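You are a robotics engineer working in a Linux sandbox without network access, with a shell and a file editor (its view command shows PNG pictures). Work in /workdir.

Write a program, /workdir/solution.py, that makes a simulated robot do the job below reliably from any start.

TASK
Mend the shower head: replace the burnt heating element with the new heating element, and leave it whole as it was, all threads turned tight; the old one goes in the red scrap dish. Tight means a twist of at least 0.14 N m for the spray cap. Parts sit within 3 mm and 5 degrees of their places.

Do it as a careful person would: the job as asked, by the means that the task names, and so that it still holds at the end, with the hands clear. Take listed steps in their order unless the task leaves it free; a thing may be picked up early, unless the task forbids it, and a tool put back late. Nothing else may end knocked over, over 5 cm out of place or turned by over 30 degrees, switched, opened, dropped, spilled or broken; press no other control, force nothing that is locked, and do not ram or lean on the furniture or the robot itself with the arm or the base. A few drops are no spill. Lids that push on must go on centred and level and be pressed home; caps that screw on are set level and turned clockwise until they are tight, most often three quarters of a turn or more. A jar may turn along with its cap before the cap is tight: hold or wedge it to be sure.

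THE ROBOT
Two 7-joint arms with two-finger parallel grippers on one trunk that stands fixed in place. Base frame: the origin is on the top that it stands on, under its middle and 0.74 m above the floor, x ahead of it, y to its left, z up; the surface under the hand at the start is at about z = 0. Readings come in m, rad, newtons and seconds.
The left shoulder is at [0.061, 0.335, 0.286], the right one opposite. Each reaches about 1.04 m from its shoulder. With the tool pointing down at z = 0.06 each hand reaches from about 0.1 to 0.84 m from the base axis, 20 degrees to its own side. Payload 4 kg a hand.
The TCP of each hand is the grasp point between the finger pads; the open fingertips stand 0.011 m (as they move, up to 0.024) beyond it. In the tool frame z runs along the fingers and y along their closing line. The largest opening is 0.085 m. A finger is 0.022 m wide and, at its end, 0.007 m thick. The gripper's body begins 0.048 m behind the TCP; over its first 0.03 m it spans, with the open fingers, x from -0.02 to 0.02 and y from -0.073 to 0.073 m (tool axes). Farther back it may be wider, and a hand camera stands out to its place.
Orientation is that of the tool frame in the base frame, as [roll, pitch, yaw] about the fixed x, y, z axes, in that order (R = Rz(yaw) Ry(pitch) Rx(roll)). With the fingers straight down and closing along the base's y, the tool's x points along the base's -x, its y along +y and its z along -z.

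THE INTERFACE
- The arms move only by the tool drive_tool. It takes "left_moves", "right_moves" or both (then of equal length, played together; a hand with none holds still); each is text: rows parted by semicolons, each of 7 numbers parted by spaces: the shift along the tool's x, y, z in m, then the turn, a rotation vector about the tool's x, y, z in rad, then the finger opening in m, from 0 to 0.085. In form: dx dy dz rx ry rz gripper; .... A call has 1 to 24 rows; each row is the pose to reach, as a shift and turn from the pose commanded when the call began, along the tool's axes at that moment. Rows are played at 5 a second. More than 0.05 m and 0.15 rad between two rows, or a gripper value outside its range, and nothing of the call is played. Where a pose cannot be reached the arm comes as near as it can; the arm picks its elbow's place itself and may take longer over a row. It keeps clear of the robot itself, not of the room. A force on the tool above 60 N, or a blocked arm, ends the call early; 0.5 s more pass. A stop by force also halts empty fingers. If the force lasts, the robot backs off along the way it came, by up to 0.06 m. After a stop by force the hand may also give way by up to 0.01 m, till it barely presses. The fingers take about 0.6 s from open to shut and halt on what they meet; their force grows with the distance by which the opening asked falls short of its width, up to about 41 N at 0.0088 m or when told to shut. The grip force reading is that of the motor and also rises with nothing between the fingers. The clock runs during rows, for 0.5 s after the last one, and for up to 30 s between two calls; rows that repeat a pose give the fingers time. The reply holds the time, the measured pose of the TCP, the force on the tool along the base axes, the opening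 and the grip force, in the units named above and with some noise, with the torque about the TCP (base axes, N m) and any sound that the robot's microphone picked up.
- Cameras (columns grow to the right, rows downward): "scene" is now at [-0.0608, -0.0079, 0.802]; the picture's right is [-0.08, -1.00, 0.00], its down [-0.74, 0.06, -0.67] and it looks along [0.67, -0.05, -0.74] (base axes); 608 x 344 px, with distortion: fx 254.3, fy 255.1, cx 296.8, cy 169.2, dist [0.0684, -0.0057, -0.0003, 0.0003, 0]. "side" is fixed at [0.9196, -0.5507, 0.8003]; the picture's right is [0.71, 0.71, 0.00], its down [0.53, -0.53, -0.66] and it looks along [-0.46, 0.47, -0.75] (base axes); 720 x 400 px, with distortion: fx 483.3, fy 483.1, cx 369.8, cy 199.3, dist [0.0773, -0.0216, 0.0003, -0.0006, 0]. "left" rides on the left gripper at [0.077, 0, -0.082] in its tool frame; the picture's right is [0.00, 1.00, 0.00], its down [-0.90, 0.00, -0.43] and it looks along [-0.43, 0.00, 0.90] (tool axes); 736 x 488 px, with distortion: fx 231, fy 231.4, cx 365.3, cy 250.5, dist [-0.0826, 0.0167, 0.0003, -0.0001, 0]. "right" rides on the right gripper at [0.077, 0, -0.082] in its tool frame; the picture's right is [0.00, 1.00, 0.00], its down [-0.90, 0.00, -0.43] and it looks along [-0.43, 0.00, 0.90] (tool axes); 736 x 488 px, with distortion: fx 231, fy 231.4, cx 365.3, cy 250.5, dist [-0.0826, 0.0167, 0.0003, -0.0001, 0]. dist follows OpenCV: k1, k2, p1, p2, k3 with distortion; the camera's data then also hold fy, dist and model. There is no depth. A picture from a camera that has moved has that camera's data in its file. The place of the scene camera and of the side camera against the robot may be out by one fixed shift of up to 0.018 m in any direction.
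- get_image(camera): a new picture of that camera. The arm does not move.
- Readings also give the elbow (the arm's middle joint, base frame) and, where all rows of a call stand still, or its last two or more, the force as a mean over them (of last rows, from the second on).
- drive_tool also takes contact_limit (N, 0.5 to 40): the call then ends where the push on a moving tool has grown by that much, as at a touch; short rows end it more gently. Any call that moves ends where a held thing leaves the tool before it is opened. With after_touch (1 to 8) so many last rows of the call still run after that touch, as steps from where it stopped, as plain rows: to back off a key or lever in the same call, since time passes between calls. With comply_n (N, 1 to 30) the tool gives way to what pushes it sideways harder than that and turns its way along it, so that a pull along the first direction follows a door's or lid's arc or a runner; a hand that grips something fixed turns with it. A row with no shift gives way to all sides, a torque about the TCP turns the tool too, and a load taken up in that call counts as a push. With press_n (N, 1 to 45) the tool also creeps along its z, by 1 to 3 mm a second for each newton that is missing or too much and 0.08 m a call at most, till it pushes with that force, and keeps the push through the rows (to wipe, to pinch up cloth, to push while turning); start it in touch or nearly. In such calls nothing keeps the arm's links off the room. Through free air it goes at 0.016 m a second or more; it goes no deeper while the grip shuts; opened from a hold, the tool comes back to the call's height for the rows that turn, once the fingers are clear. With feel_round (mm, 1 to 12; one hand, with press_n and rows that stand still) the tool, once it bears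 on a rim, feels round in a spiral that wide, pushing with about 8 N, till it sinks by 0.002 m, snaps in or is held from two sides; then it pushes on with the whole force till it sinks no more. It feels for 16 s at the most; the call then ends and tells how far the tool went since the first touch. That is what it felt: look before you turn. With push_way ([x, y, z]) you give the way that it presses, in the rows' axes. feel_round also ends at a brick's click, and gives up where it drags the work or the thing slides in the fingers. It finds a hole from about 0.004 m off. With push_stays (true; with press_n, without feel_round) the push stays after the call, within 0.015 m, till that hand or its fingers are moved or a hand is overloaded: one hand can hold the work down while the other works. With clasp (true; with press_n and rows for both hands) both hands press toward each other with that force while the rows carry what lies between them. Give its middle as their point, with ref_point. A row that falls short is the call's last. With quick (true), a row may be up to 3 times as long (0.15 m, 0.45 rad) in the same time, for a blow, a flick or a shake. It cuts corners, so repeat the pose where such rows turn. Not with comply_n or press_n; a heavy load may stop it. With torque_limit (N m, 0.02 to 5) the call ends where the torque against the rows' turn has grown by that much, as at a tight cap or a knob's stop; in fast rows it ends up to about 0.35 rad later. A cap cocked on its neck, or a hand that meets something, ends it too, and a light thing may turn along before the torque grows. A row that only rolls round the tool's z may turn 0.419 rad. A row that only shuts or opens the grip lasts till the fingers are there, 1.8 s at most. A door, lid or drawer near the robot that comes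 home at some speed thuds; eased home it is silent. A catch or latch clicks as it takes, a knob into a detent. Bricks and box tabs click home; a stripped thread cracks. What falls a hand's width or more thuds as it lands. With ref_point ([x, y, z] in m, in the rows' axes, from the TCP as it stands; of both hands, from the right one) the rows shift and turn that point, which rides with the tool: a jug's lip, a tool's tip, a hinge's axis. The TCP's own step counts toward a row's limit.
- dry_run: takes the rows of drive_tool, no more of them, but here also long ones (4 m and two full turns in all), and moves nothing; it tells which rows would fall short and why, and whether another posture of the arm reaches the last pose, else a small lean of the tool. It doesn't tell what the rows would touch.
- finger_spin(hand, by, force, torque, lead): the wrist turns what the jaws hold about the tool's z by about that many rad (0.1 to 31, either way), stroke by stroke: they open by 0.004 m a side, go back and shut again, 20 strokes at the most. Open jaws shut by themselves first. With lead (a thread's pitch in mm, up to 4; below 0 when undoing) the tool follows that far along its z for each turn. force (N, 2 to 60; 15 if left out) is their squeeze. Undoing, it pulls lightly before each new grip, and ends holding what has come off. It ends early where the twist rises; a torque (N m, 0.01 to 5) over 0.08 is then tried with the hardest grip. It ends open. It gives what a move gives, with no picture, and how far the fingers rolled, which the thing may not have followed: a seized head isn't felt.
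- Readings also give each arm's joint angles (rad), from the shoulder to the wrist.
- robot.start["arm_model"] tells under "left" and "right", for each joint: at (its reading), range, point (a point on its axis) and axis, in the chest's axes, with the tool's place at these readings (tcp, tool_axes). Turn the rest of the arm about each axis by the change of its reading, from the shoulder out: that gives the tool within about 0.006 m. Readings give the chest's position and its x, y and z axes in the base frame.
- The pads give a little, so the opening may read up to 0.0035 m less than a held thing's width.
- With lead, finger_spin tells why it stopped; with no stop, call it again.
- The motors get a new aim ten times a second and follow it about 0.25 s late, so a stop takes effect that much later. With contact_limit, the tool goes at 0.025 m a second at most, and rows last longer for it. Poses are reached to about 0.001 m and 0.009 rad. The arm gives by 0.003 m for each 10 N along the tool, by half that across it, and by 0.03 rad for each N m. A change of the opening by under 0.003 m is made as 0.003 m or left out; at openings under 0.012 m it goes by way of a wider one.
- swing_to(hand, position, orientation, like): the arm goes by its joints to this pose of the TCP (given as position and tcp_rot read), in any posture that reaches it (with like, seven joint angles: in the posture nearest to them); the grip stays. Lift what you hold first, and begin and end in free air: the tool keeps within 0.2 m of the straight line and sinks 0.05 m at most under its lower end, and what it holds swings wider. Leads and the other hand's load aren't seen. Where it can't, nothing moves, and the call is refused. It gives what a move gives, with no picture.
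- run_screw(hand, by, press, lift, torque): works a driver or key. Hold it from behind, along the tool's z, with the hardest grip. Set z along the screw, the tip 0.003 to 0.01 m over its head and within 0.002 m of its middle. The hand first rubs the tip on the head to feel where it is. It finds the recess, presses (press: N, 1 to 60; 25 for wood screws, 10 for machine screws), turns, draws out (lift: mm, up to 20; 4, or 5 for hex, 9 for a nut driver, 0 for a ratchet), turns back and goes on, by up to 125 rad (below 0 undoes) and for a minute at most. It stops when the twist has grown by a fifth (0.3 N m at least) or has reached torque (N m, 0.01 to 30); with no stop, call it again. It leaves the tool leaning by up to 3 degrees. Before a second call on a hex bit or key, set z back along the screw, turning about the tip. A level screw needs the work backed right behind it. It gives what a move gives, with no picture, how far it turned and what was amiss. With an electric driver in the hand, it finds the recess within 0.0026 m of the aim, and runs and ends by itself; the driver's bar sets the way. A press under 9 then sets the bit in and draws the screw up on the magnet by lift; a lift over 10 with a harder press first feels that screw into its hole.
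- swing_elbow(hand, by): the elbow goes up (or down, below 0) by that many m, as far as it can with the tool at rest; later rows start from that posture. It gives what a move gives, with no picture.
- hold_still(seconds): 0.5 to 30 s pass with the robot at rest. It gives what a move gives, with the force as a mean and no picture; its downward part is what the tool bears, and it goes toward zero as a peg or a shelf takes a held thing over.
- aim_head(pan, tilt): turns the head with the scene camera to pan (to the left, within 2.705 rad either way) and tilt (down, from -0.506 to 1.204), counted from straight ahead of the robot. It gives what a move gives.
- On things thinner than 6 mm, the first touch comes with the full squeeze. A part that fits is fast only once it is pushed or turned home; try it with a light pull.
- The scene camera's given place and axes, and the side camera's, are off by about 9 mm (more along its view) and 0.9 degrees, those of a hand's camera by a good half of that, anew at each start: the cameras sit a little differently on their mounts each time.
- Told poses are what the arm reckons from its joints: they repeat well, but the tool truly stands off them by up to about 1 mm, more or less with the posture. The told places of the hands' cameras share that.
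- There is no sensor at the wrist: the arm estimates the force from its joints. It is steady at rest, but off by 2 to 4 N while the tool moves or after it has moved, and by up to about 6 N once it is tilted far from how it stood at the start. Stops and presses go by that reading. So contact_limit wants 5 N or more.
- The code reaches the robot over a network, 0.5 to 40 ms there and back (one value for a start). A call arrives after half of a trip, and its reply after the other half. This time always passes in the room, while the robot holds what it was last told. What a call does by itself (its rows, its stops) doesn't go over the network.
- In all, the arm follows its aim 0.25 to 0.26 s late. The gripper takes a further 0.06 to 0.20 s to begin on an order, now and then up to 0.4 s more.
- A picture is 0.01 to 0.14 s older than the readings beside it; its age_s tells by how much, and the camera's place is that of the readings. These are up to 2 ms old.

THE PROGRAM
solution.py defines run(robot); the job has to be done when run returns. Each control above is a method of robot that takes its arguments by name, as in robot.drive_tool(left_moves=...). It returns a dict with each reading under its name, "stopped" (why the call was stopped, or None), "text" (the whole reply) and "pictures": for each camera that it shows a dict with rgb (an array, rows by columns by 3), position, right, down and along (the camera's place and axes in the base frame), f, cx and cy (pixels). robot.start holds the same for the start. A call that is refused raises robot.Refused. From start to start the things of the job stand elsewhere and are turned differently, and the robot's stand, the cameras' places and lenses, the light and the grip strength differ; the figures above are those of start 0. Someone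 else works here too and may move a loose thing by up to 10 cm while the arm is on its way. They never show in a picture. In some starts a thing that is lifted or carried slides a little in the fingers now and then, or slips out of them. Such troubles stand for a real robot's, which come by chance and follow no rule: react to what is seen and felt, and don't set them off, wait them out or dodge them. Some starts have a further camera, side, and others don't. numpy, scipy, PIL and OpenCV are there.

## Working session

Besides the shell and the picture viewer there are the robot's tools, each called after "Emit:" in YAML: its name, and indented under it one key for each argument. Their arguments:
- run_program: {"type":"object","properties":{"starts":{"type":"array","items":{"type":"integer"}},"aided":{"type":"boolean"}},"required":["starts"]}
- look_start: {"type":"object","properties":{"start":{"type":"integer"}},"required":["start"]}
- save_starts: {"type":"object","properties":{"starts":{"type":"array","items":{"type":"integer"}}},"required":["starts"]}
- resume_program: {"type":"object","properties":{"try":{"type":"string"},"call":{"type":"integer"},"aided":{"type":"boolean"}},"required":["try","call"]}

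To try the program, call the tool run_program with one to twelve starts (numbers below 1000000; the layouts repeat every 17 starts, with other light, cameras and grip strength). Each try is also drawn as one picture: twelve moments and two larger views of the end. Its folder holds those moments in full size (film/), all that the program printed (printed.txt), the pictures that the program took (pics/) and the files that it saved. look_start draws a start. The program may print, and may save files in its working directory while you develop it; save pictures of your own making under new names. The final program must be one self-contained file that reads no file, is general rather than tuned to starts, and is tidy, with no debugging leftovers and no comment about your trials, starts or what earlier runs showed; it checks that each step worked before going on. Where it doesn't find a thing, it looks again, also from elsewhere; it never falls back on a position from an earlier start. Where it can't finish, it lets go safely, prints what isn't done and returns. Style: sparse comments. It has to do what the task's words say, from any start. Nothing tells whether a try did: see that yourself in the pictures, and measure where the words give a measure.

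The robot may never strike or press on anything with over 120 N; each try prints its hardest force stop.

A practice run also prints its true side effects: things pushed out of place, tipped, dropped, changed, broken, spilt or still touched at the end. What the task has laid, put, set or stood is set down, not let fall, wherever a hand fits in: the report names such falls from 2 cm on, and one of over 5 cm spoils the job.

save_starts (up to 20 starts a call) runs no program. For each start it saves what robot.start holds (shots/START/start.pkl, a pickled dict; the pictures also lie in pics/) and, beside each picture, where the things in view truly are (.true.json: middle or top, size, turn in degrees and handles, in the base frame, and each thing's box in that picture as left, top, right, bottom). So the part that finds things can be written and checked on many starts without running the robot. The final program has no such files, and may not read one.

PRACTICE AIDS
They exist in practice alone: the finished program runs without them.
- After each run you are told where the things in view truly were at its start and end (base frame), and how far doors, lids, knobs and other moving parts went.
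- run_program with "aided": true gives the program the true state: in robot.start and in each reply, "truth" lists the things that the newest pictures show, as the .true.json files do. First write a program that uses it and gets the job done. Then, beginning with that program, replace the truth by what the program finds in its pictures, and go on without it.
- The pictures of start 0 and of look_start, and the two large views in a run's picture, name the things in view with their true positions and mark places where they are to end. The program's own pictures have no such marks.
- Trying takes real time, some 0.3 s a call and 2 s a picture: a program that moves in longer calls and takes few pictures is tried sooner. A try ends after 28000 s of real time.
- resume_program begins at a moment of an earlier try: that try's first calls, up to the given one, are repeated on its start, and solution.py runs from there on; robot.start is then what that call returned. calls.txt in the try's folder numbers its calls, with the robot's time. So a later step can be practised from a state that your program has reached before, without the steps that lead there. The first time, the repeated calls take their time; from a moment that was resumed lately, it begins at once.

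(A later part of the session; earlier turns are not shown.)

```bash
cd /workdir/dev; wc -l src/*; cat src/h_job.py
```

```text
   79 src/a_geom.py
  115 src/b_chain.py
  132 src/c_view.py
  140 src/cz_match.py
   69 src/d_space.py
  332 src/e_arm.py
  328 src/f_things.py
  654 src/h_job.py
 1849 total
class Job:
    TRIES = 6
    LEANS = (0.0, 0.3, -0.3, 0.5, -0.5, 0.7, 0.9)

    def __init__(self, robot):
        self.rig = Rig(robot)
        self.space = self.rig.space
        self.dish = Dish('scrap dish', 'red', 0.09, 0.025, 0.4)
        self.tray = Dish('tray', 'green', 0.14, 0.012, -0.3)
        self.cap, self.disc, self.chamber = Cap(), Disc(), Chamber()
        self.old = Element('burnt element', 'black', 'light', -0.4)
        self.new = Element('new element', 'orange', 'warmth', 0.4)
        self.body = Body([self.old, self.chamber, self.disc, self.cap])
        self.space.things = [self.body, self.dish, self.tray, self.new]
        self.main, self.helper = self.rig.arms
        self.home = self.home_yaw = None
        self.lane = []

    # Finding things

    def raise_hands(self):
        for arm in self.rig.arms:
            if arm.position[2] < 0.5:
                arm.rise()
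        for arm in sorted(self.rig.arms, key=lambda arm: -abs(arm.position[1])):
            arm.go(arm.rest_pose(azimuth(arm.position - arm.chain.shoulder)))
            arm.rest()

    def survey(self):
        """Finds the things roughly and maps the free room."""
        rig, body, ahead = self.rig, self.body, np.array([0.2, 0, 0])
        near, far = [], []
        for arm in rig.arms:
            arm.rest()
            for opening in (0, 0.085):
                arm.grip(opening)
                near.append(arm.look().learn_table(plane(ahead, 0.2, 0.02)))
            arm.note_ledge(near[-2:])
        for pan in (-0.8, 0.8, 0.0):
            rig.call('aim_head', pan=pan, tilt=1.0)
            far.append(rig.look('scene').learn_table(plane(ahead, 0.2, 0.02)))
        for thing in (self.dish, self.tray):
            self.spot(thing, ahead, (far, 0.85), (near, 0.85))
        self.spot(body, (self.dish.position + self.tray.position) / 2, (far, 0.4), (near, 0.4), (far + near, 0.85))
        self.main, self.helper = sorted(rig.arms, key=lambda arm: abs(arm.reach(body.position) - 0.46))
        things = [self.dish, self.tray, body]
        near += [self.overlook(self.helper, thing.position) for thing in (body, self.tray)]
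        self.helper.rest()
        near += [self.overlook(self.main, thing.position) for thing in things]
        for view in far + near:
            view.learn_table(np.concatenate([thing.position + 0.12 * heading(around(30)) for thing in things]))
        for thing in things:
            self.spot(thing, thing.position, (near[-3:], 0.2), (near + far, 0.3))
        self.spot(self.new, self.tray.position, (near[-3:], 0.12), (near + far, 0.3))
        for view in far + near:
            self.space.carve(view, 7 if view in far else 4, body.position)
        self.space.wood[norm(self.space.ground - body.position, axis=2) < 0.125] += 0.01
        self.space.refresh()

    def spot(self, thing, near, *chances):
        for views, within in chances:
            for place in peaks(*[thing.likelihood(view, near, within) for view in views]):
                return thing.stand(self.ground(thing, place), azimuth(place))
        raise Trouble(f'the {thing.name} is not in sight')

    def ground(self, thing, place):
        """The point of the table, the tray or the dish under a place."""
        inside = any(norm((place - dish.position)[:2]) < 0.8 * dish.radius for dish in (self.tray, self.dish))
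        return at_height(place, 0.004 * (inside and isinstance(thing, Element)))

    def overlook(self, arm, place):
        out = azimuth(place - arm.chain.shoulder)
        poses = []
        for back, lean, z in product(np.arange(-0.2, 0.6, 0.05), (0, 0.45, 0.8), (0.53, 0.6, 0.67)):
            cost = 8 * abs(back) + abs(lean - 0.45) - 4 * z
            poses.append(Pose(at_height(place, z) - back * heading(out), downward(out, lean, out + PI), cost))
        arm.go(arm.choose(poses))
        return arm.look()

    def inspect(self, arm, place, distance, side=0.0, aside=0.0):
        """A picture in which a place lies clear of the fingers."""
        out = azimuth(place - arm.chain.shoulder)
        poses = []
        for angle, lean, more in product(around(8), (0, 0.4, 0.8), (0, 0.05, 0.12)):
            rotation = downward(out + side + angle, lean, out + PI)
            cost = abs(wrap(angle)) + 2 * lean + 15 * more
            poses.append(Pose(place - rotation @ [0.06, aside, distance + more], rotation, cost))
        arm.go(arm.choose(poses))
        return arm.look()

    def search(self, arm, thing):
        """Looks from high up, then closely at whatever resembles the thing."""
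        for side in (0, 2, -2):
            view = self.inspect(arm, thing.position, 0.28, side)
            places = peaks(thing.likelihood(view, at_height(thing.position, 0), 0.35))[:3]
            if thing.askew:
                places.insert(0 if self.over_body(thing.position) else 3, self.body.position)
            for place in places:
                with suppress(Trouble):
                    if self.locate(arm, thing, place, side) if thing.askew else \
                            thing.find(self.inspect(arm, place, 0.13, side), self.ground(thing, place)):
                        return
        self.doubt(arm, thing)
        raise Trouble(f'the {thing.name} is not in sight')

    def doubt(self, arm, thing):
        """Notes that a loose part may have been knocked over."""
        if isinstance(thing, Part) and thing is not self.body and thing in self.space.things:
            thing.askew, arm.last, arm.partner.last = True, thing, None

    def over_body(self, place):
        return norm((place - self.body.position)[:2]) < 0.09

    def locate(self, arm, part, place, side):
        """Looks for a fallen part from three sides."""
        body = self.body
        place = at_height(place, 0.07 if self.over_body(place) else 0.01)
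        views = [self.inspect(arm, place, 0.06, side + angle, aside)
                 for angle, aside in ((1.6, 0.09), (0, 0.09), (0, -0.09))]
        pose, share = part.locate(views, place)
        if share < part.LEAST:
            return False
        part.position, part.rotation = pose.position, pose.rotation
        if part is self.cap and norm((pose.position - at_height(body.position, part.seat)) * [0.4, 0.4, 1]) < 0.008:
            self.space.things.remove(part)
            body.parts.append(part)
            part.askew = False
            body.find(views[-1])
        elif pose.rotation[2, 2] > 0.99 and pose.position[2] < self.ground(part, pose.position)[2] + 0.003:
            part.askew = False
            part.stand(self.ground(part, pose.position), part.yaw)
            part.find(views[-1])
        return True

    def approach(self, arm, thing, poses, *shift):
        """Looks at a thing from near one of `poses()` till it stays put; gives that pose."""
        for _ in range(6):
            plan = arm.choose(poses(), [(0,), shift], touch=self.contacts(thing))
            arm.go(plan.raised(*shift))
            if not thing.find(arm.look(), self.ground(thing, thing.position)):
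                self.search(arm, thing)
            elif plan.gap(pose := min(poses(), key=plan.gap)) < 0.014:
                return pose
        self.doubt(arm, thing)
        raise Trouble(f'the {thing.name} does not stay in one place')

    def watch_body(self):
        view = self.main.look()
        if not self.body.find(view):
            raise Trouble('the shower head does not show')
        return view

    def calibrate(self, arm):
        """Finds how a hand's camera sits on its mount, from pictures of the cap's holes."""
        body, cap, sightings = self.body, self.cap, []
        first = self.approach(arm, body, cap.grasps, 0.05, 0)
        for angle, rise, back in ((0, 0.09, 0.08), (-2, 0.06, 0.04), (2, 0.06, 0.04), (0, 0.035, 0.07), (0, 0.025, 0)):
            wish = Pose(first.position, turn(angle * UP) @ first.rotation)
            poses = [Pose(first.position, pose.rotation, 25 * wish.gap(pose)) for pose in cap.grasps()]
            arm.go(arm.choose([pose.raised(rise, back) for pose in poses], touch=self.contacts()))
            view = arm.look()
            pose, share = cap.sight(view, cap.position)
            if share > 0.6:
                sightings.append((view, cap.holes, nearest_rings(hole_radii(view, cap.holes, pose.raised(cap.FACE)))))
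        if len(sightings) < 4:
            raise Trouble('the holes of the spray cap do not show')

        def misses(x):
            face = Pose(at_height(x[6:], cap.seat + cap.FACE), np.eye(3))
            return 1000 * np.concatenate([hole_radii(view.mount(x[:6]), holes, face) - rings
                                          for view, holes, rings in sightings])
        fit = least_squares(misses, np.r_[np.zeros(6), body.position[:2]], x_scale=0.001, loss='soft_l1', f_scale=0.3)
        if np.percentile(abs(fit.fun), 90) > 0.4:
            raise Trouble('the pictures of the spray cap do not agree')
        arm.mount = fit.x[:6]
        body.find(arm.look())

    # Taking and setting down

    def contacts(self, *things):
        return [*things, self.body, self.tray, self.dish]

    def close_on(self, arm, part, pose):
        arm.move(pose.raised(0, out=0.035).position, pose.rotation)
        if arm.move(pose.position, pose.rotation, step=0.005, contact_limit=10):
            raise Trouble(f'the fingers met something at the {part.name}')
        arm.settle(pose)
        if abs(arm.grip(0) - part.span(pose.rotation)) > 0.004:
            raise Trouble(f'the grip missed the {part.name}')
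        offset = (part.position - arm.position) @ arm.rotation
        offset[1] = (part.position - pose.position) @ pose.rotation[:, 1] * part.overturned
        part.grasp = Pose(offset, pose.rotation.T @ part.rotation)

    def carry(self, arm, part):
        centres = (part.outline() - arm.position) @ arm.rotation
        arm.held, arm.last, arm.partner.last = part, part, None
        arm.load = np.column_stack([centres, np.full(len(centres), 0.01)])
        arm.narrowest = arm.width / 2 if part.span(arm.rotation) < 0.01 else part.width - 0.006
        part.fast = False
        (self.body.parts if part in self.body.parts else self.space.things).remove(part)

    def deliver(self, arm, holder):
        holder.append(arm.held)
        arm.held, arm.load = None, arm.load[:0]

    def take(self, arm, part, leans=(0.0,)):
        arm.grip(part.opening)
        holder = self.body if part in self.body.parts else part
        pose = self.approach(arm, holder, partial(part.grasps, leans), *part.standoff)
        try:
            self.close_on(arm, part, pose)
        except Trouble:
            self.doubt(arm, part)
            raise
        self.carry(arm, part)
        arm.move(arm.position + (0.06 if part.askew else 0.035) * UP, step=0.012)
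        arm.look()
        part.check_grasp()

    def release(self, arm, part):
        arm.unload()
        arm.grip(part.opening)
        arm.move(arm.position + 0.045 * UP, step=0.02)

    def free_places(self, part, reach, spacing):
        """Bare places on the table with their costs, near the shower head and in the main arm's reach."""
        edge, bare = self.space.table()
        ground = self.space.ground

        def distance(point):
            return norm((ground - point)[..., :2], axis=2)
        pillars = [pillar for thing in self.space.things if thing is not part for pillar in thing.pillars()]
        away = np.min([distance(top) - radius for top, radius in pillars], 0)
        room = np.min([edge - 0.03, bare - 0.008, away], 0) - max(part.radius, 0.03)
        cost = 3 * distance(self.body.position) + 25 * (0.04 - room).clip(0) + 10 * (0.14 - edge).clip(0)
        cost += sum(20 * (0.1 + part.radius - distance(point)).clip(0) for point in self.lane)
        out = self.main.reach(ground)
        cost[(room < 0.01) | (out < reach[0]) | (out > reach[1])] = np.inf
        while np.isfinite(cost.min()):
            place = ground.reshape(-1, 3)[cost.argmin()]
            yield place, cost.min()
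            cost[distance(place) < spacing] = np.inf

    def lower(self, arm, pose):
        part = arm.held
        arm.move(pose.position + 0.012 * UP, pose.rotation)
        if not arm.touch_down(pose, 0.01, 5):
            raise Trouble(f'there is nothing to set the {part.name} on')
        # An early touch at two places running means that it hangs lower in the fingers.
        part.bumped = arm.position[2] > pose.position[2] + 0.007 and not part.bumped
        if part.bumped:
            self.space.wood[norm(self.space.ground - part.position, axis=2) < part.radius + 0.02] = 0
            raise Trouble(f'something lies under the {part.name}')
        self.deliver(arm, self.space.things)
        self.release(arm, part)
        part.askew = part.rotation[2, 2] < 0.8
        part.stand(self.ground(part, part.position), part.yaw)

    def set_down(self, arm, places):
        """Sets the held part down in the cheapest of some poses."""
        def poses():
            return [arm.held.tool_pose(*place) for place in places]
        plan = arm.choose(poses(), [(0,), (0.045, 0.03)], touch=[arm.held])
        arm.go(plan.raised(0.035))
        arm.look()
        self.lower(arm, min(poses(), key=plan.gap))

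    def parking(self, part, haste):
        """Ways to stand a held part on a free place or, failing that, to lay it with room at its top end."""
        for (place, cost), angle in product(self.free_places(part, (0.28, 0.67), 0.04), around(6)):
            if part.grasp.rotation[2, 2] > 0.7:
                yield place + part.height * UP, angle, cost, PI
                continue
            yield place, part.yaw + angle, cost + haste * norm((place - part.position)[:2]) + 0.1 * abs(wrap(angle))
            for side in (-1, 1) if part.grasp.rotation[2, 2] > -0.6 else ():
                beyond = place + 0.05 * UP + 0.09 * side * turn(angle * UP) @ np.cross(part.grasp.rotation[1], UP)
                room = min(*self.space.distance(beyond[None], [part], table=False), 0.07)
                cramp = abs(self.main.reach(beyond) - 0.5) - 5 * room
                yield place + part.radius * UP, angle, cost + 10 + 6 * cramp, side * PI / 2

    def park(self, arm, haste=0.0):
        self.set_down(arm, list(self.parking(arm.held, haste)))

    def bring_near(self):
        """Moves the shower head to where the arm is strong enough to pull and both hands have room."""
        arm, body, here = self.main, self.body, self.body.position
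        if self.home is None:
            self.home_yaw = body.yaw
        sites = [(place, cost + 1) for place, cost in self.free_places(body, (0.32, 0.5), 0.06)][:10]
        sites.append((here, 40 * max(arm.reach(here) - 0.5, 0)))
        options, parts = [], body.parts
        body.parts = [self.chamber]
        for place, cost in sites:
            body.stand(place, body.yaw)
< truncated lines 304-337 >
...        raise Trouble('the burnt element does not show in the dish')

    def fetch(self):
        """Stands the new element where the main hand can take it from straight above."""
        new, options = self.new, []
        for arm in self.rig.arms:
            resting = arm.partner.spheres(arm.partner.posture(arm.partner.rest_pose()))
            poses = arm.rank(new.grasps(self.LEANS), [(0,), new.standoff],
                             opening=new.opening, touch=self.contacts(new), beside=resting)
            options += [(pose.cost + 2 * (arm is self.helper), pose, arm) for pose in poses[:1]]
        if not options:
            raise Trouble('the new element is out of reach')
        _, pose, arm = min(options, key=lambda option: option[0])
        if arm is self.helper or pose.rotation[2, 2] > -0.99:
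            arm.partner.rest()
            if not arm.mount.any():
                self.calibrate(arm)
            self.take(arm, new, self.LEANS)
            self.park(arm)
            self.helper.rest()

    # The threaded cap

    def twist_room(self, postures, sense):
        return self.main.twist_room(postures, sense, opening=self.cap.opening, touch=self.contacts())

    def seize_cap(self, sense):
        """Grips the cap in a posture that leaves room to turn it."""
        arm, cap = self.main, self.cap
        plans = arm.rank(cap.grasps(), [(0,), (0.035,)], touch=self.contacts())
        if not plans:
            raise Trouble('the spray cap is out of reach')
        rooms = self.twist_room([arm.posture(plan) for plan in plans], sense)
        best = plans[np.argmin([plan.cost - room for plan, room in zip(plans, rooms)])]

        def poses():
            return [Pose(cap.position + cap.hold * UP, best.rotation, swivel=best.swivel)]
        self.close_on(arm, cap, self.approach(arm, self.body, poses, 0.035, 0))

    def screw(self, angle, press, step=0.3):
        """Turns the gripped cap counter-clockwise; tells how far the body turned along despite the press."""
        arm, sense, body_yaw = self.main, np.sign(angle), self.body.yaw
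        for _ in range(16):
            if self.twist_room([arm.joints], sense)[0] < min(abs(angle), 0.6):
                self.release(arm, self.cap)
                self.seize_cap(sense)
            stroke, yaw = sense * min(*self.twist_room([arm.joints], sense), abs(angle), 19 * step), arm.yaw
            arm.twist(stroke, Body.PITCH, step, press_n=press)
            self.cap.carried(arm)
            angle -= stroke + wrap(arm.yaw - yaw - stroke)
            if sense * angle < 0.08:
                self.watch_body()
                return sense * wrap(self.body.yaw - body_yaw)
        raise Trouble('the wrist has no room to turn the cap')

    def unscrew(self):
        arm, body, cap = self.main, self.body, self.cap
        cap.stand(cap.position, body.yaw)
        arm.grip(cap.opening)
        self.seize_cap(1)
        shut = cap.fast and body.proud < 0.0025
        if shut and all(self.screw(0.6, press, 0.1) > 0.4 for press in (30, 45)):
            raise Trouble('the spray cap does not come loose')
        cap.fast = False
        free = shut and self.screw(Body.THREAD + 0.3, 10) < 0.3 and body.proud > 0.0035
        for _ in range(38):
            # At the thread's end the cap drags the body along.
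            free = free or self.screw(0.3, 25, 0.15) > 0.12
        if body.proud < 0.003:
            raise Trouble('the spray cap does not come off')
        self.carry(arm, cap)
        arm.move(at_height(arm.position, 0.185), step=0.012)

    def tighten(self):
        """Turns till the body, pressed on the table with 30 N, turns along: about 0.4 N m."""
        self.screw(0.6 - Body.THREAD, 10)
        for _ in range(36):
            dragged = self.screw(-0.22, 30, 0.06) > 0.08
            if dragged or self.body.proud < 0.001 and abs(self.main.read('wrist_torque')[2]) > 0.6:
                self.cap.fast = True
                return
        raise Trouble('the spray cap does not get tight')

    def offer_cap(self, giver):
        """Holds the cap out sideways over a bare place; gives the other hand's grip on its knob."""
        cap, taker, offers = self.cap, giver.partner, []
        across = azimuth(giver.chain.shoulder - taker.chain.shoulder)
        places = list(self.free_places(cap, (0.3, 0.7), 0.1))
        for (place, cost), z, angle, roll in product(places, (0.2, 0.35, 0.5), (-0.5, 0, 0.5), around(6)):
            offers.append(Pose(place + z * UP, downward(roll, 1.5, across + angle), cost + 6 * z))
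        for offer in giver.rank(offers, [(0,), (0, 0, 0.07)]):
            cap.carried(offer)
            plans = taker.rank(cap.grasps(), [(0,), cap.standoff], touch=[cap],
                               beside=giver.spheres(giver.posture(offer)))
            if plans and plans[0].cost < 2.8:
                giver.go(offer)
                return plans[0]
        raise Trouble('the hands have no room to meet')

    def turn_over(self):
        """One hand lifts the overturned cap by its wall, and the other takes it by its knob."""
        cap = self.cap
        self.main.rest()
        giver = self.helper if self.helper.rank(cap.grasps(), [(0,), cap.standoff], touch=[cap]) else self.main
        taker = giver.partner
        taker.grip(cap.opening)
        self.take(giver, cap)
        plan = self.offer_cap(giver)
        taker.go(plan.raised(*cap.standoff))
        if not cap.find(taker.look()):
            raise Trouble('the spray cap does not show')
        self.close_on(taker, cap, min(cap.grasps(), key=plan.gap))
        self.deliver(giver, self.space.things)
        self.carry(taker, cap)
        giver.grip(0.03)
        giver.move(giver.position - 0.07 * giver.rotation[:, 2], step=0.012)
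        giver.rest()
        taker.look()
        self.park(taker)

    # The parts that snap in

    def pull_plans(self, part):
        """Costs of grips on a part with holds on the rim that go with them, the best first."""
        arm, plans, contacts = self.main, [], self.contacts()
        shifts = [(0.002,), (0.015, 0, 0.04)]
        post = [v[..., :SHOULDER, :] if v.ndim > 1 else v[:SHOULDER] for v in arm.spheres()]
        rim = self.body.rim_poses()
        holds = self.helper.rank(rim, shifts, opening=0.085, touch=contacts, beside=post)
        rim = [pose for pose in rim if any(hold.position is pose.position for hold in holds[:80])]
        for pose in arm.rank(part.grasps(), [(0,), (0.06,)], opening=part.opening, touch=contacts)[:30]:
            if not holds or plans and pose.cost + holds[0].cost > plans[0][0] - 0.2:
                break
            centres, radii = arm.spheres([arm.posture(pose.raised(rise)) for rise in (0, 0.03, 0.06)], part.opening)
            puller = centres.reshape(1, -1, 3), np.tile(radii, 3)
            for hold in self.helper.rank(rim, shifts, opening=0.085, touch=contacts, beside=puller)[:1]:
                plans = sorted(plans + [(pose.cost + hold.cost, pose, hold)], key=lambda plan: plan[0])
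        return plans

    def hold_down(self, part):
        """Brings the main hand over a part and presses the body on the table with the other."""
        arm, helper, body = self.main, self.helper, self.body
        arm.grip(part.opening)
        helper.grip(0.085)
        for _ in range(5):
            helper.rest()
            place, plans = body.position, self.pull_plans(part)
            if not plans:
                break
            _, pose, hold = plans[0]
            arm.go(pose.raised(0.04))
            if not body.find(arm.look()):
                self.search(arm, body)
                continue
            if norm(body.position - place) < 0.01:
                helper.go(hold.raised(0.015, out=0.04))
                self.watch_body()
            if norm(body.position - place) < 0.01:
                hold.position = hold.position + body.position - place
                helper.move(hold.position + 0.008 * UP, hold.rotation, step=0.015)
                if not (helper.touch_down(hold, 0.008) and helper.bear_down(32 if part is self.chamber else 20)):
                    helper.shunned.append(helper.joints)
                    raise Trouble('the fingers get no hold on the rim')
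                self.watch_body()
                return min(part.grasps(), key=pose.gap)
        raise Trouble('the two hands have no room at the shower head')

    def pull(self, part):
        arm = self.main
        pose = self.hold_down(part)
        self.close_on(arm, part, pose)
        self.rig.heard = ''
        for _ in range(12):
            if part.fast:
                arm.move(arm.position + 0.002 * UP, step=0.002)
                part.fast = 'pop' not in self.rig.heard
        if part.fast:
            arm.touch_down(arm, 0.024, 40)
            raise Trouble(f'the {part.name} does not come off')
        self.carry(arm, part)
        arm.move(at_height(arm.position, part.hold + 0.096), step=0.012)
        self.helper.withdraw()
        self.helper.rest()

    def press(self, part, force):
        if 'snap' not in self.rig.heard:
            self.main.bear_down(force)
        part.fast = 'snap' in self.rig.heard

    def push_home(self, part):
        """Presses on the top with the fingertips, harder than a grip could."""
        arm, opening = self.main, max(part.width - 0.022, 0)
        arm.grip(opening)
        height = part.seat + min(part.height, 0.048) + fingertip(opening)
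        top = Pose(at_height(self.body.position, height), downward(arm.yaw))
        arm.settle(top.raised(0.012))
        arm.touch_down(top, 0.004)
        self.press(part, 45)
        self.release(arm, part)
        if not part.fast:
            raise Trouble(f'the {part.name} does not snap in')

    def insert(self, part):
        """Lowers the held part into its seat, feeling for it where it catches."""
        arm, body = self.main, self.body
        unwound = Body.THREAD * (part is self.cap)
        foot = part.seat + Body.PITCH * unwound / (2 * PI) + 0.001 * part.snaps

        def poses():
            return [part.tool_pose(at_height(body.position, foot), body.yaw + unwound + angle, abs(wrap(angle)) ** 0.3)
                    for angle in part.seat_yaws()]
        clear = max([body.height] + [other.seat + other.height for other in body.parts]) + 0.02 - foot
        plan = self.approach(arm, body, poses, clear, 0.02 + part.radius)
        part.check_grasp()
        arm.move(plan.position + clear * UP, plan.rotation)
        arm.look()
        pose = min(poses(), key=plan.gap)
        self.rig.heard = ''
        for hop in [np.zeros(3), *0.002 * heading(around(4))]:
            aim = Pose(pose.position + hop, pose.rotation)
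            arm.settle(aim.raised(0.012), part.grasp.position)
            arm.touch_down(aim, 0.004)
            if arm.position[2] > pose.position[2] + 0.0035:
                arm.drive(np.zeros((5, 6)), press_n=8, feel_round=3)
            if arm.position[2] < pose.position[2] + 0.0035 or 'snap' in self.rig.heard:
                return self.deliver(arm, body.parts)
            arm.move(arm.position + 0.006 * UP)
        raise Trouble(f'the {part.name} does not go in')

    # The job

    def remove(self, part):
        if part is self.cap and part in self.body.parts:
            self.unscrew()
        elif part.snaps and part in self.body.parts:
            self.pull(part)
        else:
            self.take(self.main, part)
        if part is self.old:
            self.discard()
        else:
            self.park(self.main)

    def mount(self, part):
        if part in self.body.parts:
            self.remove(part)
        if part is self.new:
            self.fetch()
        self.take(self.main, part)
        self.insert(part)
        if part is self.cap:
            self.tighten()
        if part.snaps:
            self.press(part, 22)
        self.release(self.main, part)
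        if part.snaps and not part.fast:
            self.watch_body()
            self.push_home(part)
        if not part.shows(self.watch_body()) or part is self.cap and self.body.proud > 0.0025:
            raise Trouble(f'the {part.name} does not sit right')

    def recover(self):
        """Brings the hands clear, sets down what they hold and stands up what they lost."""
        for arm in (self.main, self.helper):
            if arm.emptied:
                arm.held.askew = True
                arm.held.stand(at_height(arm.held.position, 0), arm.held.yaw)
                self.deliver(arm, self.space.things)
            arm.withdraw()
        for arm in (self.helper, self.main):
            for _ in range(4):
                if arm.held:
                    arm.look()
                    self.park(arm, 20)
                elif arm.last and arm.last.askew:
                    self.search(arm, arm.last)
                    if arm.last is self.cap and self.cap.overturned:
                        self.turn_over()
                    elif arm.last.askew:
                        self.take(arm, arm.last, (np.arange(-10, 11) if arm.last.snaps else np.arange(-1, 7)) * PI / 16)
            self.helper.rest()

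    def attempt(self, step):
        """Tries a step a few times; gives what is amiss if it keeps failing."""
        amiss = None
        for _ in range(self.TRIES):
            try:
                if amiss:
                    self.recover()
                step()
                return None
            except FAULTS as fault:
                amiss = str(fault) or repr(fault)
                print(f'Trouble: {amiss}.')
        return amiss

    def let_go(self):
        with suppress(*FAULTS):
            self.recover()
        for arm in self.rig.arms:
            with suppress(*FAULTS):
                if arm.held:
                    self.lower(arm, arm.held.tool_pose(at_height(arm.held.position, 0), arm.held.yaw))
                arm.rest()

    def steps(self):
        covers = [self.cap, self.disc, self.chamber]
        return [('raise the hands', self.raise_hands),
                ('find the things', self.survey),
                ('calibrate the camera', lambda: self.calibrate(self.main)),
                ('make room', self.bring_near),
                ('fetch the new element', self.fetch),
                *[(f'take out the {part.name}', partial(self.remove, part)) for part in [*covers, self.old]],
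                *[(f'put in the {part.name}', partial(self.mount, part)) for part in [self.new, *covers[::-1]]],
                ('put the shower head back', self.put_back),
                ('clear the hands', lambda: self.main.rest())]


def run(robot):
    job = Job(robot)
    steps = job.steps()
    for index, (_, step) in enumerate(steps):
        if amiss := job.attempt(step):
            job.let_go()
            print(f'Stopped because {amiss}. Not done:', '; '.join(name for name, _ in steps[index:]))
            return
    print('The new element is in, the shower head is shut tight and the burnt element is in the dish.')
```

```bash
cd /workdir/runs/064_start214; python - <<'E'
import cv2, json, numpy as np
ims=[]
for n in (140,152,158,167,210,212):
    im=cv2.imread(f'pics/{n:03d}_right.png'); j=json.load(open(f'pics/{n:03d}_right.json'))
    R=np.array([j['right'],j['down'],j['along']]); p=np.array(j['position'])
    for c,col in (((0.338,-0.278,0.066),(0,0,255)),((0.323,-0.329,0.066),(0,255,0))):
        a=np.linspace(0,6.283,40); P=np.array(c)+0.04*np.c_[np.cos(a),np.sin(a),0*a]
        q=(P-p)@R.T
        uv,_=cv2.projectPoints(q,np.zeros(3),np.zeros(3),np.array([[j['f'],0,j['cx']],[0,j['fy'],j['cy']],[0,0,1]]),np.array(j['dist'],float))
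        for u in uv[:,0]: cv2.circle(im,(int(u[0]),int(u[1])),2,col,-1)
    cv2.putText(im,str(n),(5,25),0,0.9,(255,255,0),2)
    ims.append(cv2.resize(im,None,fx=0.7,fy=0.7,interpolation=cv2.INTER_AREA))
cv2.imwrite('/workdir/v/a.png',np.vstack([np.hstack(ims[:3]),np.hstack(ims[3:])]))
E
sed -n 296,340p /workdir/dev/src/h_job.py
```

```text
        body.parts = parts
        body.stand(here, body.yaw)
        if not options:
            raise Trouble('there is no place to work at')
        _, place, hold = min(options, key=lambda option: option[0])
        self.lane = [hold.raised(0, out=out).position for out in (0.06, 0.12, 0.18)]
        if place is not here:
            self.take(arm, body)
            if self.home is None:
                self.home, self.home_yaw = at_height(body.position, 0), body.yaw
            self.set_down(arm, [(place, body.yaw + angle, 0.3 * abs(wrap(angle))) for angle in around(18)])
            self.watch_body()
        body.shut += body.proud

    def put_back(self):
        body = self.body
        home = body.position if self.home is None else self.home
        if norm(body.position - home) > 0.02 or abs(wrap(body.yaw - self.home_yaw)) > 0.2:
            self.take(self.main, body)
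            misses = product([np.zeros(3), *0.03 * heading(around(8))], (0, 0.2, -0.2))
            self.set_down(self.main, [(home + shift, self.home_yaw + angle, 9 * abs(angle) + 150 * norm(shift))
                                      for shift, angle in misses])
            self.watch_body()

    def discard(self):
        arm, old, dish = self.main, self.old, self.dish

        def poses():
            return [old.tool_pose(at_height(dish.position, 0.004 + 0.012 * abs(lean)), yaw, 5 * abs(lean), lean)
                    for yaw, lean in product(around(16), (0, 0.15, -0.15, 0.3, -0.3, 0.45, -0.45))]
        self.lower(arm, self.approach(arm, dish, poses, 0.05, 0))
        if not peaks(arm.look().spots(old.colour, 0.01, at_height(dish.position, 0.02), 0.045)):
            raise Trouble('the burnt element does not show in the dish')

    def fetch(self):
        """Stands the new element where the main hand can take it from straight above."""
        new, options = self.new, []
        for arm in self.rig.arms:
            resting = arm.partner.spheres(arm.partner.posture(arm.partner.rest_pose()))
            poses = arm.rank(new.grasps(self.LEANS), [(0,), new.standoff],
                             opening=new.opening, touch=self.contacts(new), beside=resting)
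            options += [(pose.cost + 2 * (arm is self.helper), pose, arm) for pose in poses[:1]]
        if not options:
            raise Trouble('the new element is out of reach')
        _, pose, arm = min(options, key=lambda option: option[0])Traceback (most recent call last):
  File "<stdin>", line 10, in <module>
cv2.error: OpenCV(4.12.0) :-1: error: (-5:Bad argument) in function 'circle'
> Overload resolution failed:
>  - Can't parse 'center'. Sequence item with index 0 has a wrong type
>  - Can't parse 'center'. Sequence item with index 0 has a wrong type
```

View /workdir/v/a.png

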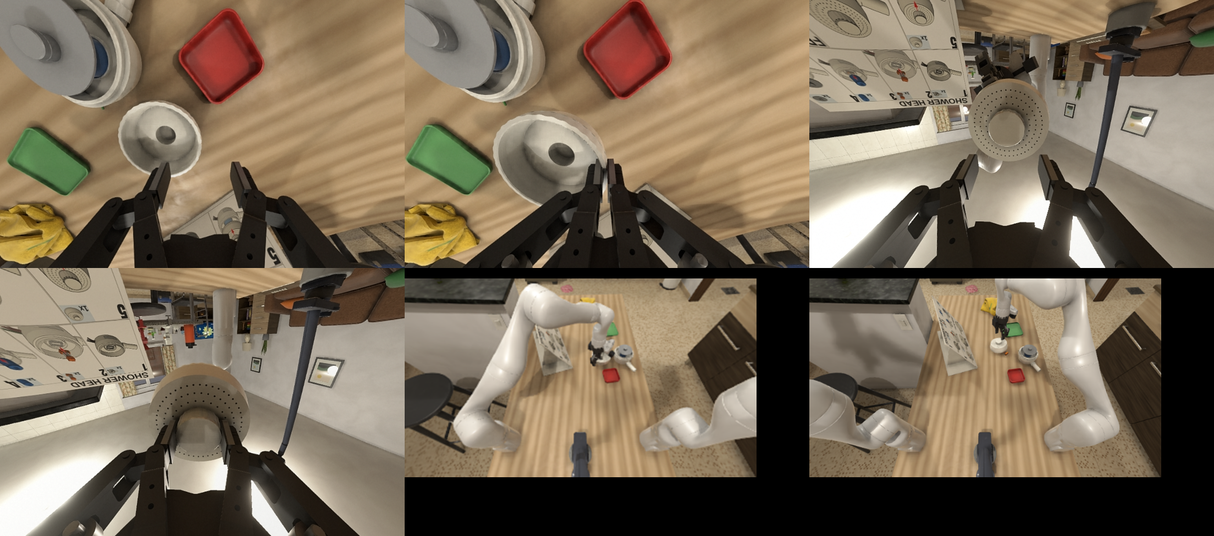

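```bash
cd /workdir/runs/064_start214; python - <<'E'
import cv2, json, numpy as np
ims=[]
for n in (137,152,158,167,210,212):
    im=cv2.imread(f'pics/{n:03d}_right.png'); j=json.load(open(f'pics/{n:03d}_right.json'))
    R=np.array([j['right'],j['down'],j['along']]); p=np.array(j['position'])
    for c,col in (((0.338,-0.278,0.066),(0,0,255)),((0.323,-0.329,0.066),(0,255,0))):
        a=np.linspace(0,6.283,40); P=np.array(c)+0.04*np.c_[np.cos(a),np.sin(a),0*a]
        q=(P-p)@R.T
        uv,_=cv2.projectPoints(q,np.zeros(3),np.zeros(3),np.array([[j['f'],0,j['cx']],[0,j['fy'],j['cy']],[0,0,1]]),np.array(j['dist'],float))
        for u in uv[:,0].clip(-100,2000): cv2.circle(im,(int(u[0]),int(u[1])),2,col,-1)
    cv2.putText(im,str(n),(5,25),0,0.9,(255,255,0),2)
    ims.append(cv2.resize(im,None,fx=0.7,fy=0.7,interpolation=cv2.INTER_AREA))
cv2.imwrite('/workdir/v/a.png',np.vstack([np.hstack(ims[:3]),np.hstack(ims[3:])]))
E
```

```text
(no output)
```

View /workdir/v/a.png

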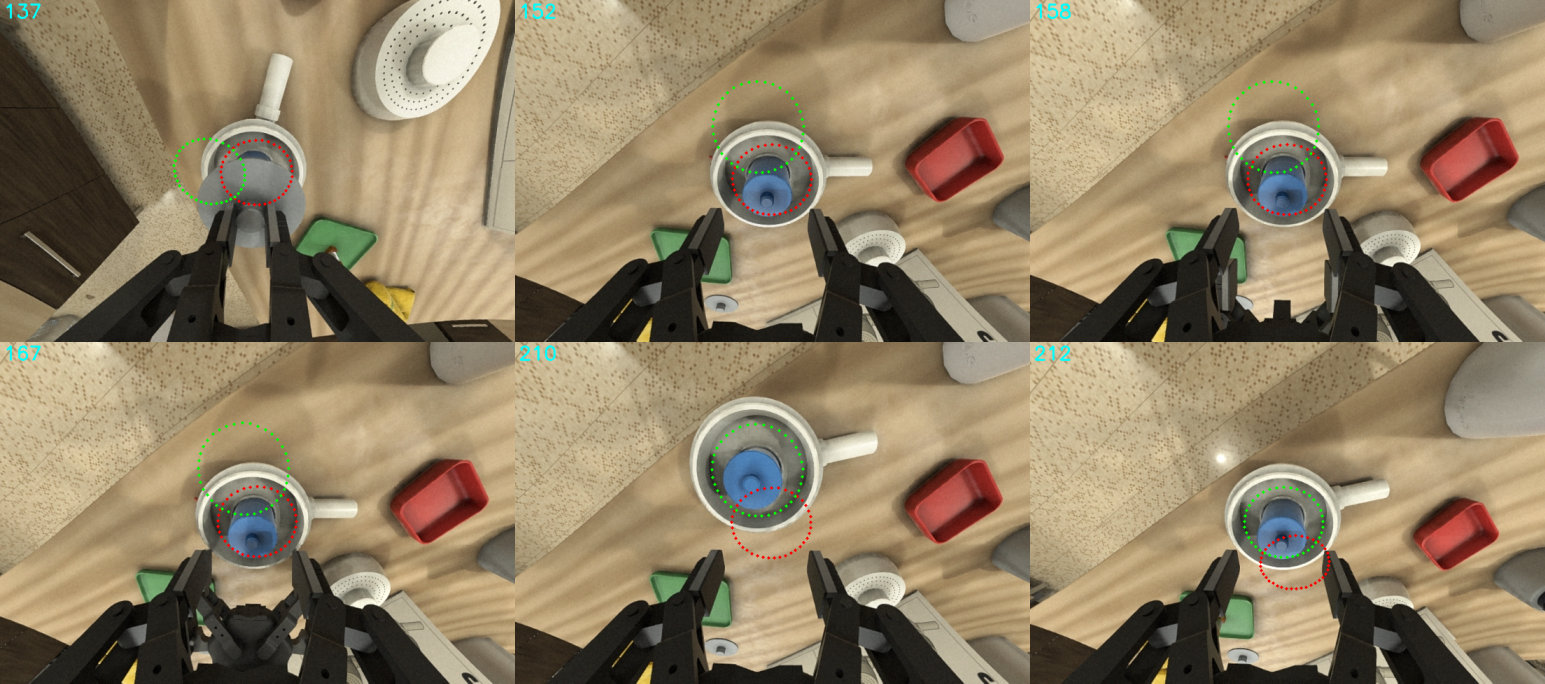

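```bash
cd /workdir; cp solution.py dev/solution_064.py; cat > solution.py <<'E'
def run(robot):
    s = robot.start
    print(s['text'][:1500])
    for c in ('right', 'left', 'scene'):
        r = robot.get_image(camera=c)
    print([(t.get('name'), t.get('middle')) for t in r.get('truth', [])] if isinstance(r.get('truth'), list) else r.get('truth'))
E
cat dev/src/e_arm.py
```

```text
def sounds(reply):
    return ''.join(line for line in reply['text'].splitlines() if line.startswith('heard'))


class Rig:
    """The robot with its latest readings."""

    def __init__(self, robot):
        self.robot, self.reading, self.heard = robot, dict(robot.start), ''
        self.space = Space()
        head = np.array(robot.start['pictures']['scene']['position'])
        self.mast = np.linspace(0.05 * UP, head, 16), np.r_[0.07, 0.06, [0.04] * 13, 0.1]
        self.arms = [Arm(self, side) for side in ('left', 'right')]
        self.arms[0].partner, self.arms[1].partner = self.arms[::-1]

    def call(self, control, **arguments):
        try:
            reply = getattr(self.robot, control)(**arguments)
        except self.robot.Refused as refusal:
            raise Refusal(f'{control} was refused ({refusal})') from None
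        self.reading.update(reply)
        self.heard += sounds(reply)
        return reply

    def look(self, camera):
        spheres, solids, mount = [self.mast] if camera != 'scene' else [], [], np.zeros(6)
        for arm in self.arms:
            (centres,), radii = arm.spheres()
            if arm.side == camera:
                centres, radii, mount = centres[:ELBOW], radii[:ELBOW], arm.mount
                solids = [solid.moved(arm.position, arm.rotation) for solid in gripper_solids(arm.width)]
            spheres.append((centres, radii))
        picture = self.call('get_image', camera=camera)['pictures'][camera]
        view = View(picture, [np.concatenate(values) for values in zip(*spheres)])
        return view.mount(mount).hide(solids, 1 if mount.any() else 12)


def shortest_path(cost, free):
    """From node 0 to node 1, testing only the edges of promising paths."""
    tested = set()
    for _ in range(900):
        onward = dijkstra(cost, indices=1, return_predecessors=True)[1]
        if onward[0] < 0:
            break
        path = [0]
        while path[-1] != 1:
            path.append(onward[path[-1]])
        blocked = False
        for a, b in set(zip(path, path[1:])) - tested:
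            tested.add((a, b))
            if not free(a, b):
                cost[a, b] = cost[b, a] = np.inf
                blocked = True
        if not blocked:
            return path
    return None


def grow_trees(ends, samples, advance):
    """Grows a tree from each end till they meet. `advance` goes as far as it can toward a posture."""
    trees = [[(end,)] for end in ends]
    for count, sample in enumerate(samples):
        for tree in trees[::(-1) ** count]:
            branch = tree[norm((np.array([b[-1] for b in tree]) - sample) * [6, 6, 4, 5, 2, 3, 1], axis=1).argmin()]
            aim, sample = sample, advance(branch[-1], sample)
            tree.append((*branch, sample))
        if sample is aim:
            return np.array(trees[0][-1][1:] + trees[1][-1][1:-1])
    return np.zeros((0, 7))


class Arm:
    SWIVELS = (0.0, -0.45, 0.45, -0.9, 0.9)
    MARGIN = 0.018

    def __init__(self, rig, side):
        self.rig, self.side, self.chain = rig, side, Chain(rig.robot.start, side)
        self.partner = self.held = self.last = None
        self.opening, self.narrowest = 0.085, 0.0
        self.load = np.zeros((0, 4))
        self.ledge = np.zeros((0, 3))
        self.mount = np.zeros(6)
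        self.passed, self.shunned = [], []  # postures of earlier ways, and those that did not work
        self.random = np.random.default_rng(0)

    def read(self, name):
        return np.array(self.rig.reading[f'{self.side}_{name}'], float)

    position = property(lambda self: self.read('position'))
    rotation = property(lambda self: Rotation.from_euler('xyz', self.read('tcp_rot')).as_matrix())
    yaw = property(lambda self: azimuth(self.rotation[:, 0]))
    joints = property(lambda self: self.read('joint angles'))
    width = property(lambda self: float(self.read('grip_width')))
    emptied = property(lambda self: self.held and self.width < self.narrowest)

    def reach(self, point):
        return norm((point - self.chain.shoulder)[..., :2], axis=-1)

    def look(self):
        view = self.rig.look(self.side).learn_table(plane(at_height(self.position, 0), 0.2, 0.02))
        if self.held:
            self.held.track(view, self)
            view.hide(self.held.placed())
        return view

    def order(self, control, **arguments):
        reply = self.rig.call(control, **arguments)
        if self.held:
            self.held.carried(self)
        if self.emptied:
            raise Trouble(f'the {self.held.name} slipped out')
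        return reply

    def drive(self, rows, **options):
        text = '; '.join(' '.join(f'{v:.5f}' for v in [*row, self.opening]) for row in rows)
        return self.order('drive_tool', **{f'{self.side}_moves': text}, **options)

    def move(self, position, rotation=None, step=0.03, spin=0.14, **options):
        """Goes straight to a pose; tells whether it was stopped on the way."""
        rotation = self.rotation if rotation is None else rotation
        for _ in range(4):
            way = np.r_[(position - self.position) @ self.rotation, turn_vector(self.rotation.T @ rotation)]
            count = int(max(norm(way[:3]) / step, norm(way[3:]) / spin)) + 1
            reply = self.drive([way * (k + 1) / count for k in range(min(count, 24))], **options)
            if reply['stopped'] or count <= 24:
                break
        return bool(reply['stopped'])

    def settle(self, pose, tip=np.zeros(3)):
        """Goes straight to a pose and trims it till the point `tip` of the tool is in place."""
        self.move(pose.position, pose.rotation, step=0.02)
        for _ in range(4):
            miss = pose.position - self.position + (pose.rotation - self.rotation) @ tip
            if norm(miss * [1, 1, 0.5]) < 0.0003:
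                return
            self.move(self.position + 0.75 * miss)
        if norm(miss) > 0.003:
            raise Trouble(f'the {self.side} hand does not reach its place')

    def touch_down(self, pose, beyond, limit=6):
        """Sinks gently to a little under a pose; tells whether it met something."""
        return self.move(pose.position - beyond * UP, pose.rotation, step=0.002, contact_limit=limit)

    def bear_down(self, force):
        """Changes the downward push by steps, against the arm's sideways give; tells whether it holds."""
        place, first = self.position, self.read('force')[2]
        for push in np.linspace(first, force, int(abs(force - first) / 7) + 2)[1:].clip(3):
            back = at_height(place - self.position + 0.00015 * self.read('force'), 0) @ self.rotation
            reply = self.drive([[*back, 0, 0, 0]] * 4, press_n=push, push_way=(-UP @ self.rotation).tolist())
            if reply['stopped'] or 'snap' in sounds(reply) or norm(self.position - place) > 0.008:
                return False
        return True

    def unload(self):
        if self.read('force')[2] > 7:
            self.bear_down(3)

    def withdraw(self):
        self.unload()
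        if not self.held:
            self.grip(min(self.width + 0.018, 0.085) if self.opening == 0 else self.opening)
        if self.position[2] < 0.16:
            self.move(self.position + 0.02 * UP, step=0.005)
            self.move(self.position - 0.05 * self.rotation[:, 2], step=0.012)

    def grip(self, opening):
        self.opening = opening
        self.drive(np.zeros((2, 6)))
        return self.width

    def posture(self, pose):
        return self.chain.inverse(pose.position[None], pose.rotation[None], np.array([pose.swivel or 0.0]))[0]

    def spheres(self, joints=None, opening=None):
        joints = self.joints if joints is None else joints
        on_tool = np.r_[hand_spheres(self.width if opening is None else opening), self.load]
        return self.chain.spheres(np.atleast_2d(joints), on_tool)

    def clearance(self, joints, opening=None, touch=(), beside=None):
        """Least gap for each posture. Fingers and load may meet the things in `touch`."""
        centres, radii = self.spheres(joints, opening)
        tips = len(radii) - 4 - len(self.load)

        def apart(group, others, bulk):
            gaps = (cdist(centres[:, group].reshape(-1, 3), others) - bulk).min(1, initial=1)
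            return gaps.reshape(len(centres), -1) - radii[group]

        (others,), bulk = self.partner.spheres() if beside is None else beside
        own = norm(centres[:, HAND:, None] - centres[:, None, :ELBOW], axis=3) - radii[:ELBOW]
        gaps = [self.rig.space.distance(centres[:, ELBOW:tips], [t for t in touch if t.askew]) - radii[ELBOW:tips],
                self.rig.space.distance(centres[:, tips:], touch, table=not touch) - radii[tips:],
                apart(slice(UPPER_ARM, None), others[HAND:], bulk[HAND:]) * (2.5 if touch else 1),
                apart(slice(UPPER_ARM, None), others[:HAND], bulk[:HAND]),
                apart(slice(UPPER_ARM, None), *self.rig.mast),
                own.min(2) - radii[HAND:]]
        if len(self.ledge):
            # The upper arm may come about as near to a ledge as it does when it turns upright.
            upright = norm((self.ledge - self.chain.shoulder)[:, :2], axis=1).min() - 0.081
            gaps.append(0.04 + 6 * (apart(slice(SHOULDER, ELBOW), self.ledge, 0) - min(upright, 0.025)))
        return np.hstack(gaps).min(1)

    def note_ledge(self, views):
        """A dark top that shows beside the shoulder is taken to be at the worst height."""
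        grid = plane(self.chain.shoulder + 0.04 * UP, 0.3, 0.005)
        seen = np.array([view.sees(grid) for view in views])
        dark = np.array([view.sample(cv2.blur(view.mask('black') * 1.0, (5, 5)), grid) > 0.5 for view in views])
        top = seen.any(0) & (dark | ~seen).all(0) & (self.rig.space.distance(grid) < 0.02)
        top = large_parts(ndimage.binary_opening(top, np.ones((3, 3))), 500)
        self.ledge = grid[top & ~ndimage.binary_erosion(top)]

    def rank(self, poses, shifts=((0,),), **surroundings):
        """Those poses that the arm can take when raised by each of the shifts, the easiest first."""
        poses = [Pose(pose.position, pose.rotation, pose.cost + 0.3 * abs(swivel), swivel)
                 for pose, swivel in product(poses, self.SWIVELS) if pose.swivel in (None, swivel)]
        for shift in shifts:
            if not poses:
                break
            columns = zip(*[(pose.position, pose.rotation, pose.cost, pose.swivel) for pose in poses])
            batch = Pose(*map(np.array, columns)).raised(*shift)
            joints = self.chain.inverse(batch.position, batch.rotation, batch.swivel)
            slack, gaps = self.chain.slack(joints), np.zeros(len(poses))
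            if (slack > 0.04).any():
                gaps[slack > 0.04] = self.clearance(joints[slack > 0.04], **surroundings)
            strain = 2 * (0.3 - slack).clip(0) + 1200 * (0.04 - gaps).clip(0) ** 2
            strain += 0.03 * abs(joints - self.joints).max(1)
            strain += sum((1 - norm((joints - posture)[:, :4], axis=1) / 1.2).clip(0) for posture in self.shunned)
            for pose, cost in zip(poses, strain):
                pose.cost += cost / len(shifts)
            poses = [pose for pose, gap in zip(poses, gaps) if gap > 0.003]
        return sorted(poses, key=lambda pose: pose.cost)

    def choose(self, *options, **surroundings):
        ranked = self.rank(*options, **surroundings)
        if not ranked:
            raise Trouble(f'the {self.side} hand has no room to get there')
        return ranked[0]

    def stopovers(self, ends, wild=False, count=700):
        """Random free postures round the way between two others."""
        uniform, normal = self.random.uniform, self.random.normal
        share = uniform(-0.5, 1.5, (count, 1)).clip(0, 1)
        between = ends[0] + share * (ends[1] - ends[0])
        if not len(self.load):
            between[::3, 0] = uniform(*np.sort(ends[:, 0]), count)[::3]
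        position, rotation, _, _ = self.chain.forward(between)
        shift = uniform([-0.3, -0.3, 0], [0.3, 0.3, 0.4], (count, 3)) * uniform(0, 1, (count, 3))
        spread = uniform(0.1, 1, (count, 1))
        twist = turn(spread ** 2 * normal(0, [0.6 * wild, 0.6 * wild, 1], (count, 3)))
        swivel = between[:, 2] * self.chain.signs[2] + normal(0, 0.3 * wild, count)
        stops = self.chain.inverse(position + spread * shift, twist @ rotation, swivel)
        stops = stops[self.chain.slack(stops) > 0.06]
        return stops[self.clearance(stops) > 0.6 * self.MARGIN][:150] if len(stops) else stops

    def route(self, goal):
        """Postures between here and the goal that straight joint moves join without collision."""
        ends = np.array([self.joints, self.posture(goal)])
        gaps, known = self.clearance(ends), [] if self.held else self.passed[-30:]

        def advance(a, b):
            line = np.linspace(a, b, int(norm((a - b) * [6, 6, 4, 5, 2, 3, 1]) / 0.11) + 2)
            need = np.minimum((gaps - 0.003 + 2 * margin * cdist(line, ends)).min(1), margin)
            for k in range(1, len(line), 24):
                tight = self.clearance(line[k:k + 24]) < need[k:k + 24]
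                if tight.any():
                    return line[max(k + tight.argmax() - 3, 0)]
            return b

        for margin, tries in zip(self.MARGIN * np.array([1, 1, 1, 0.6]), (0, 0, 3, 12)):
            samples = [stop for _ in range(tries) for stop in self.stopovers(ends, wild=not len(self.load))]
            branches = grow_trees(ends, samples, advance)
            nodes = np.vstack([ends, *known, branches, self.stopovers(ends)[:20 if tries else None]])
            tcp = self.chain.forward(nodes)[0]
            lengths = cdist(tcp, tcp) + 0.06 * cdist(nodes, nodes) + 0.03
            path = shortest_path(lengths, lambda a, b: (advance(nodes[a], nodes[b]) == nodes[b]).all())
            if path:
                self.passed += [nodes[k] for k in path[1:-1] if k >= 2 + len(known)]
                return np.concatenate([self.chain.pieces(nodes[a], nodes[b]) for a, b in zip(path, path[1:])])
        self.shunned.append(ends[1])
        raise Trouble(f'the {self.side} arm finds no free way')

    def swing(self, joints, pose=None, splits=3):
        aim = pose or Pose(*(values[0] for values in self.chain.forward(joints[None])[:2]))
        try:
            reply = self.order('swing_to', hand=self.side, position=aim.position.tolist(), like=joints.tolist(),
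                               orientation=Rotation.from_matrix(aim.rotation).as_euler('xyz').tolist())
        except Refusal:
            if not splits:
                raise
            self.swing((self.joints + joints) / 2, None, splits - 1)
            return self.swing(joints, pose, splits - 1)
        if reply['stopped']:
            raise Trouble(f'the {self.side} arm was stopped on its way')

    def go(self, pose):
        *stops, last = self.route(pose)
        for joints in stops:
            self.swing(joints)
        if abs(last - self.joints).max() < 0.2:
            self.move(pose.position, pose.rotation)
        else:
            self.swing(last, pose)

    def twist_room(self, postures, sense, **surroundings):
        """How far the tool can turn about the vertical from each posture, counter-clockwise for sense 1."""
        path = self.chain.rolled(np.array(postures), 0.1 * sense, 56)
        slack, gaps = np.reshape([self.chain.slack(path), self.clearance(path, **surroundings)], (2, -1, len(postures)))
        fine = (slack >= np.minimum(0.08, slack[0] - 0.01)) & (gaps >= np.minimum(0.008, gaps[0] - 0.002))
        return 0.1 * fine[1:].cumprod(0).sum(0)

    def twist(self, angle, pitch=0.0, step=0.3, **options):
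        """Turns counter-clockwise and rises along a thread. Any push is built up first."""
        shares = np.linspace(0, 1, int(abs(angle) / step) + 2)[1:]
        shares = np.r_[np.zeros(4 if 'press_n' in options else 0), shares]
        return self.drive(np.outer(shares, [0, 0, -angle * pitch / (2 * PI), 0, 0, -angle]), **options)

    def rest_pose(self, angle=None):
        """High up with the upper arm upright, by default turned to the arm's own side."""
        angle = 1.2 * np.sign(self.chain.shoulder[1]) if angle is None else angle
        return Pose(at_height(self.chain.shoulder, 0.6) + 0.33 * heading(angle), downward(angle, 0.3, angle + PI))

    def rest(self):
        if self.rest_pose().gap(self) > 0.01:
            self.go(self.rest_pose())

    def rise(self):
        """Up and in from the start pose, before anything is known about the room."""
        out = at_height(self.position - self.chain.shoulder, 0)
        self.move(at_height(self.position, max(self.position[2], 0.38)), step=0.045)
        self.move(at_height(self.chain.shoulder + out * min(1, 0.44 / norm(out)), 0.53),
                  turn(0.3 * heading(azimuth(out) - PI / 2)) @ self.rotation, step=0.045)
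```

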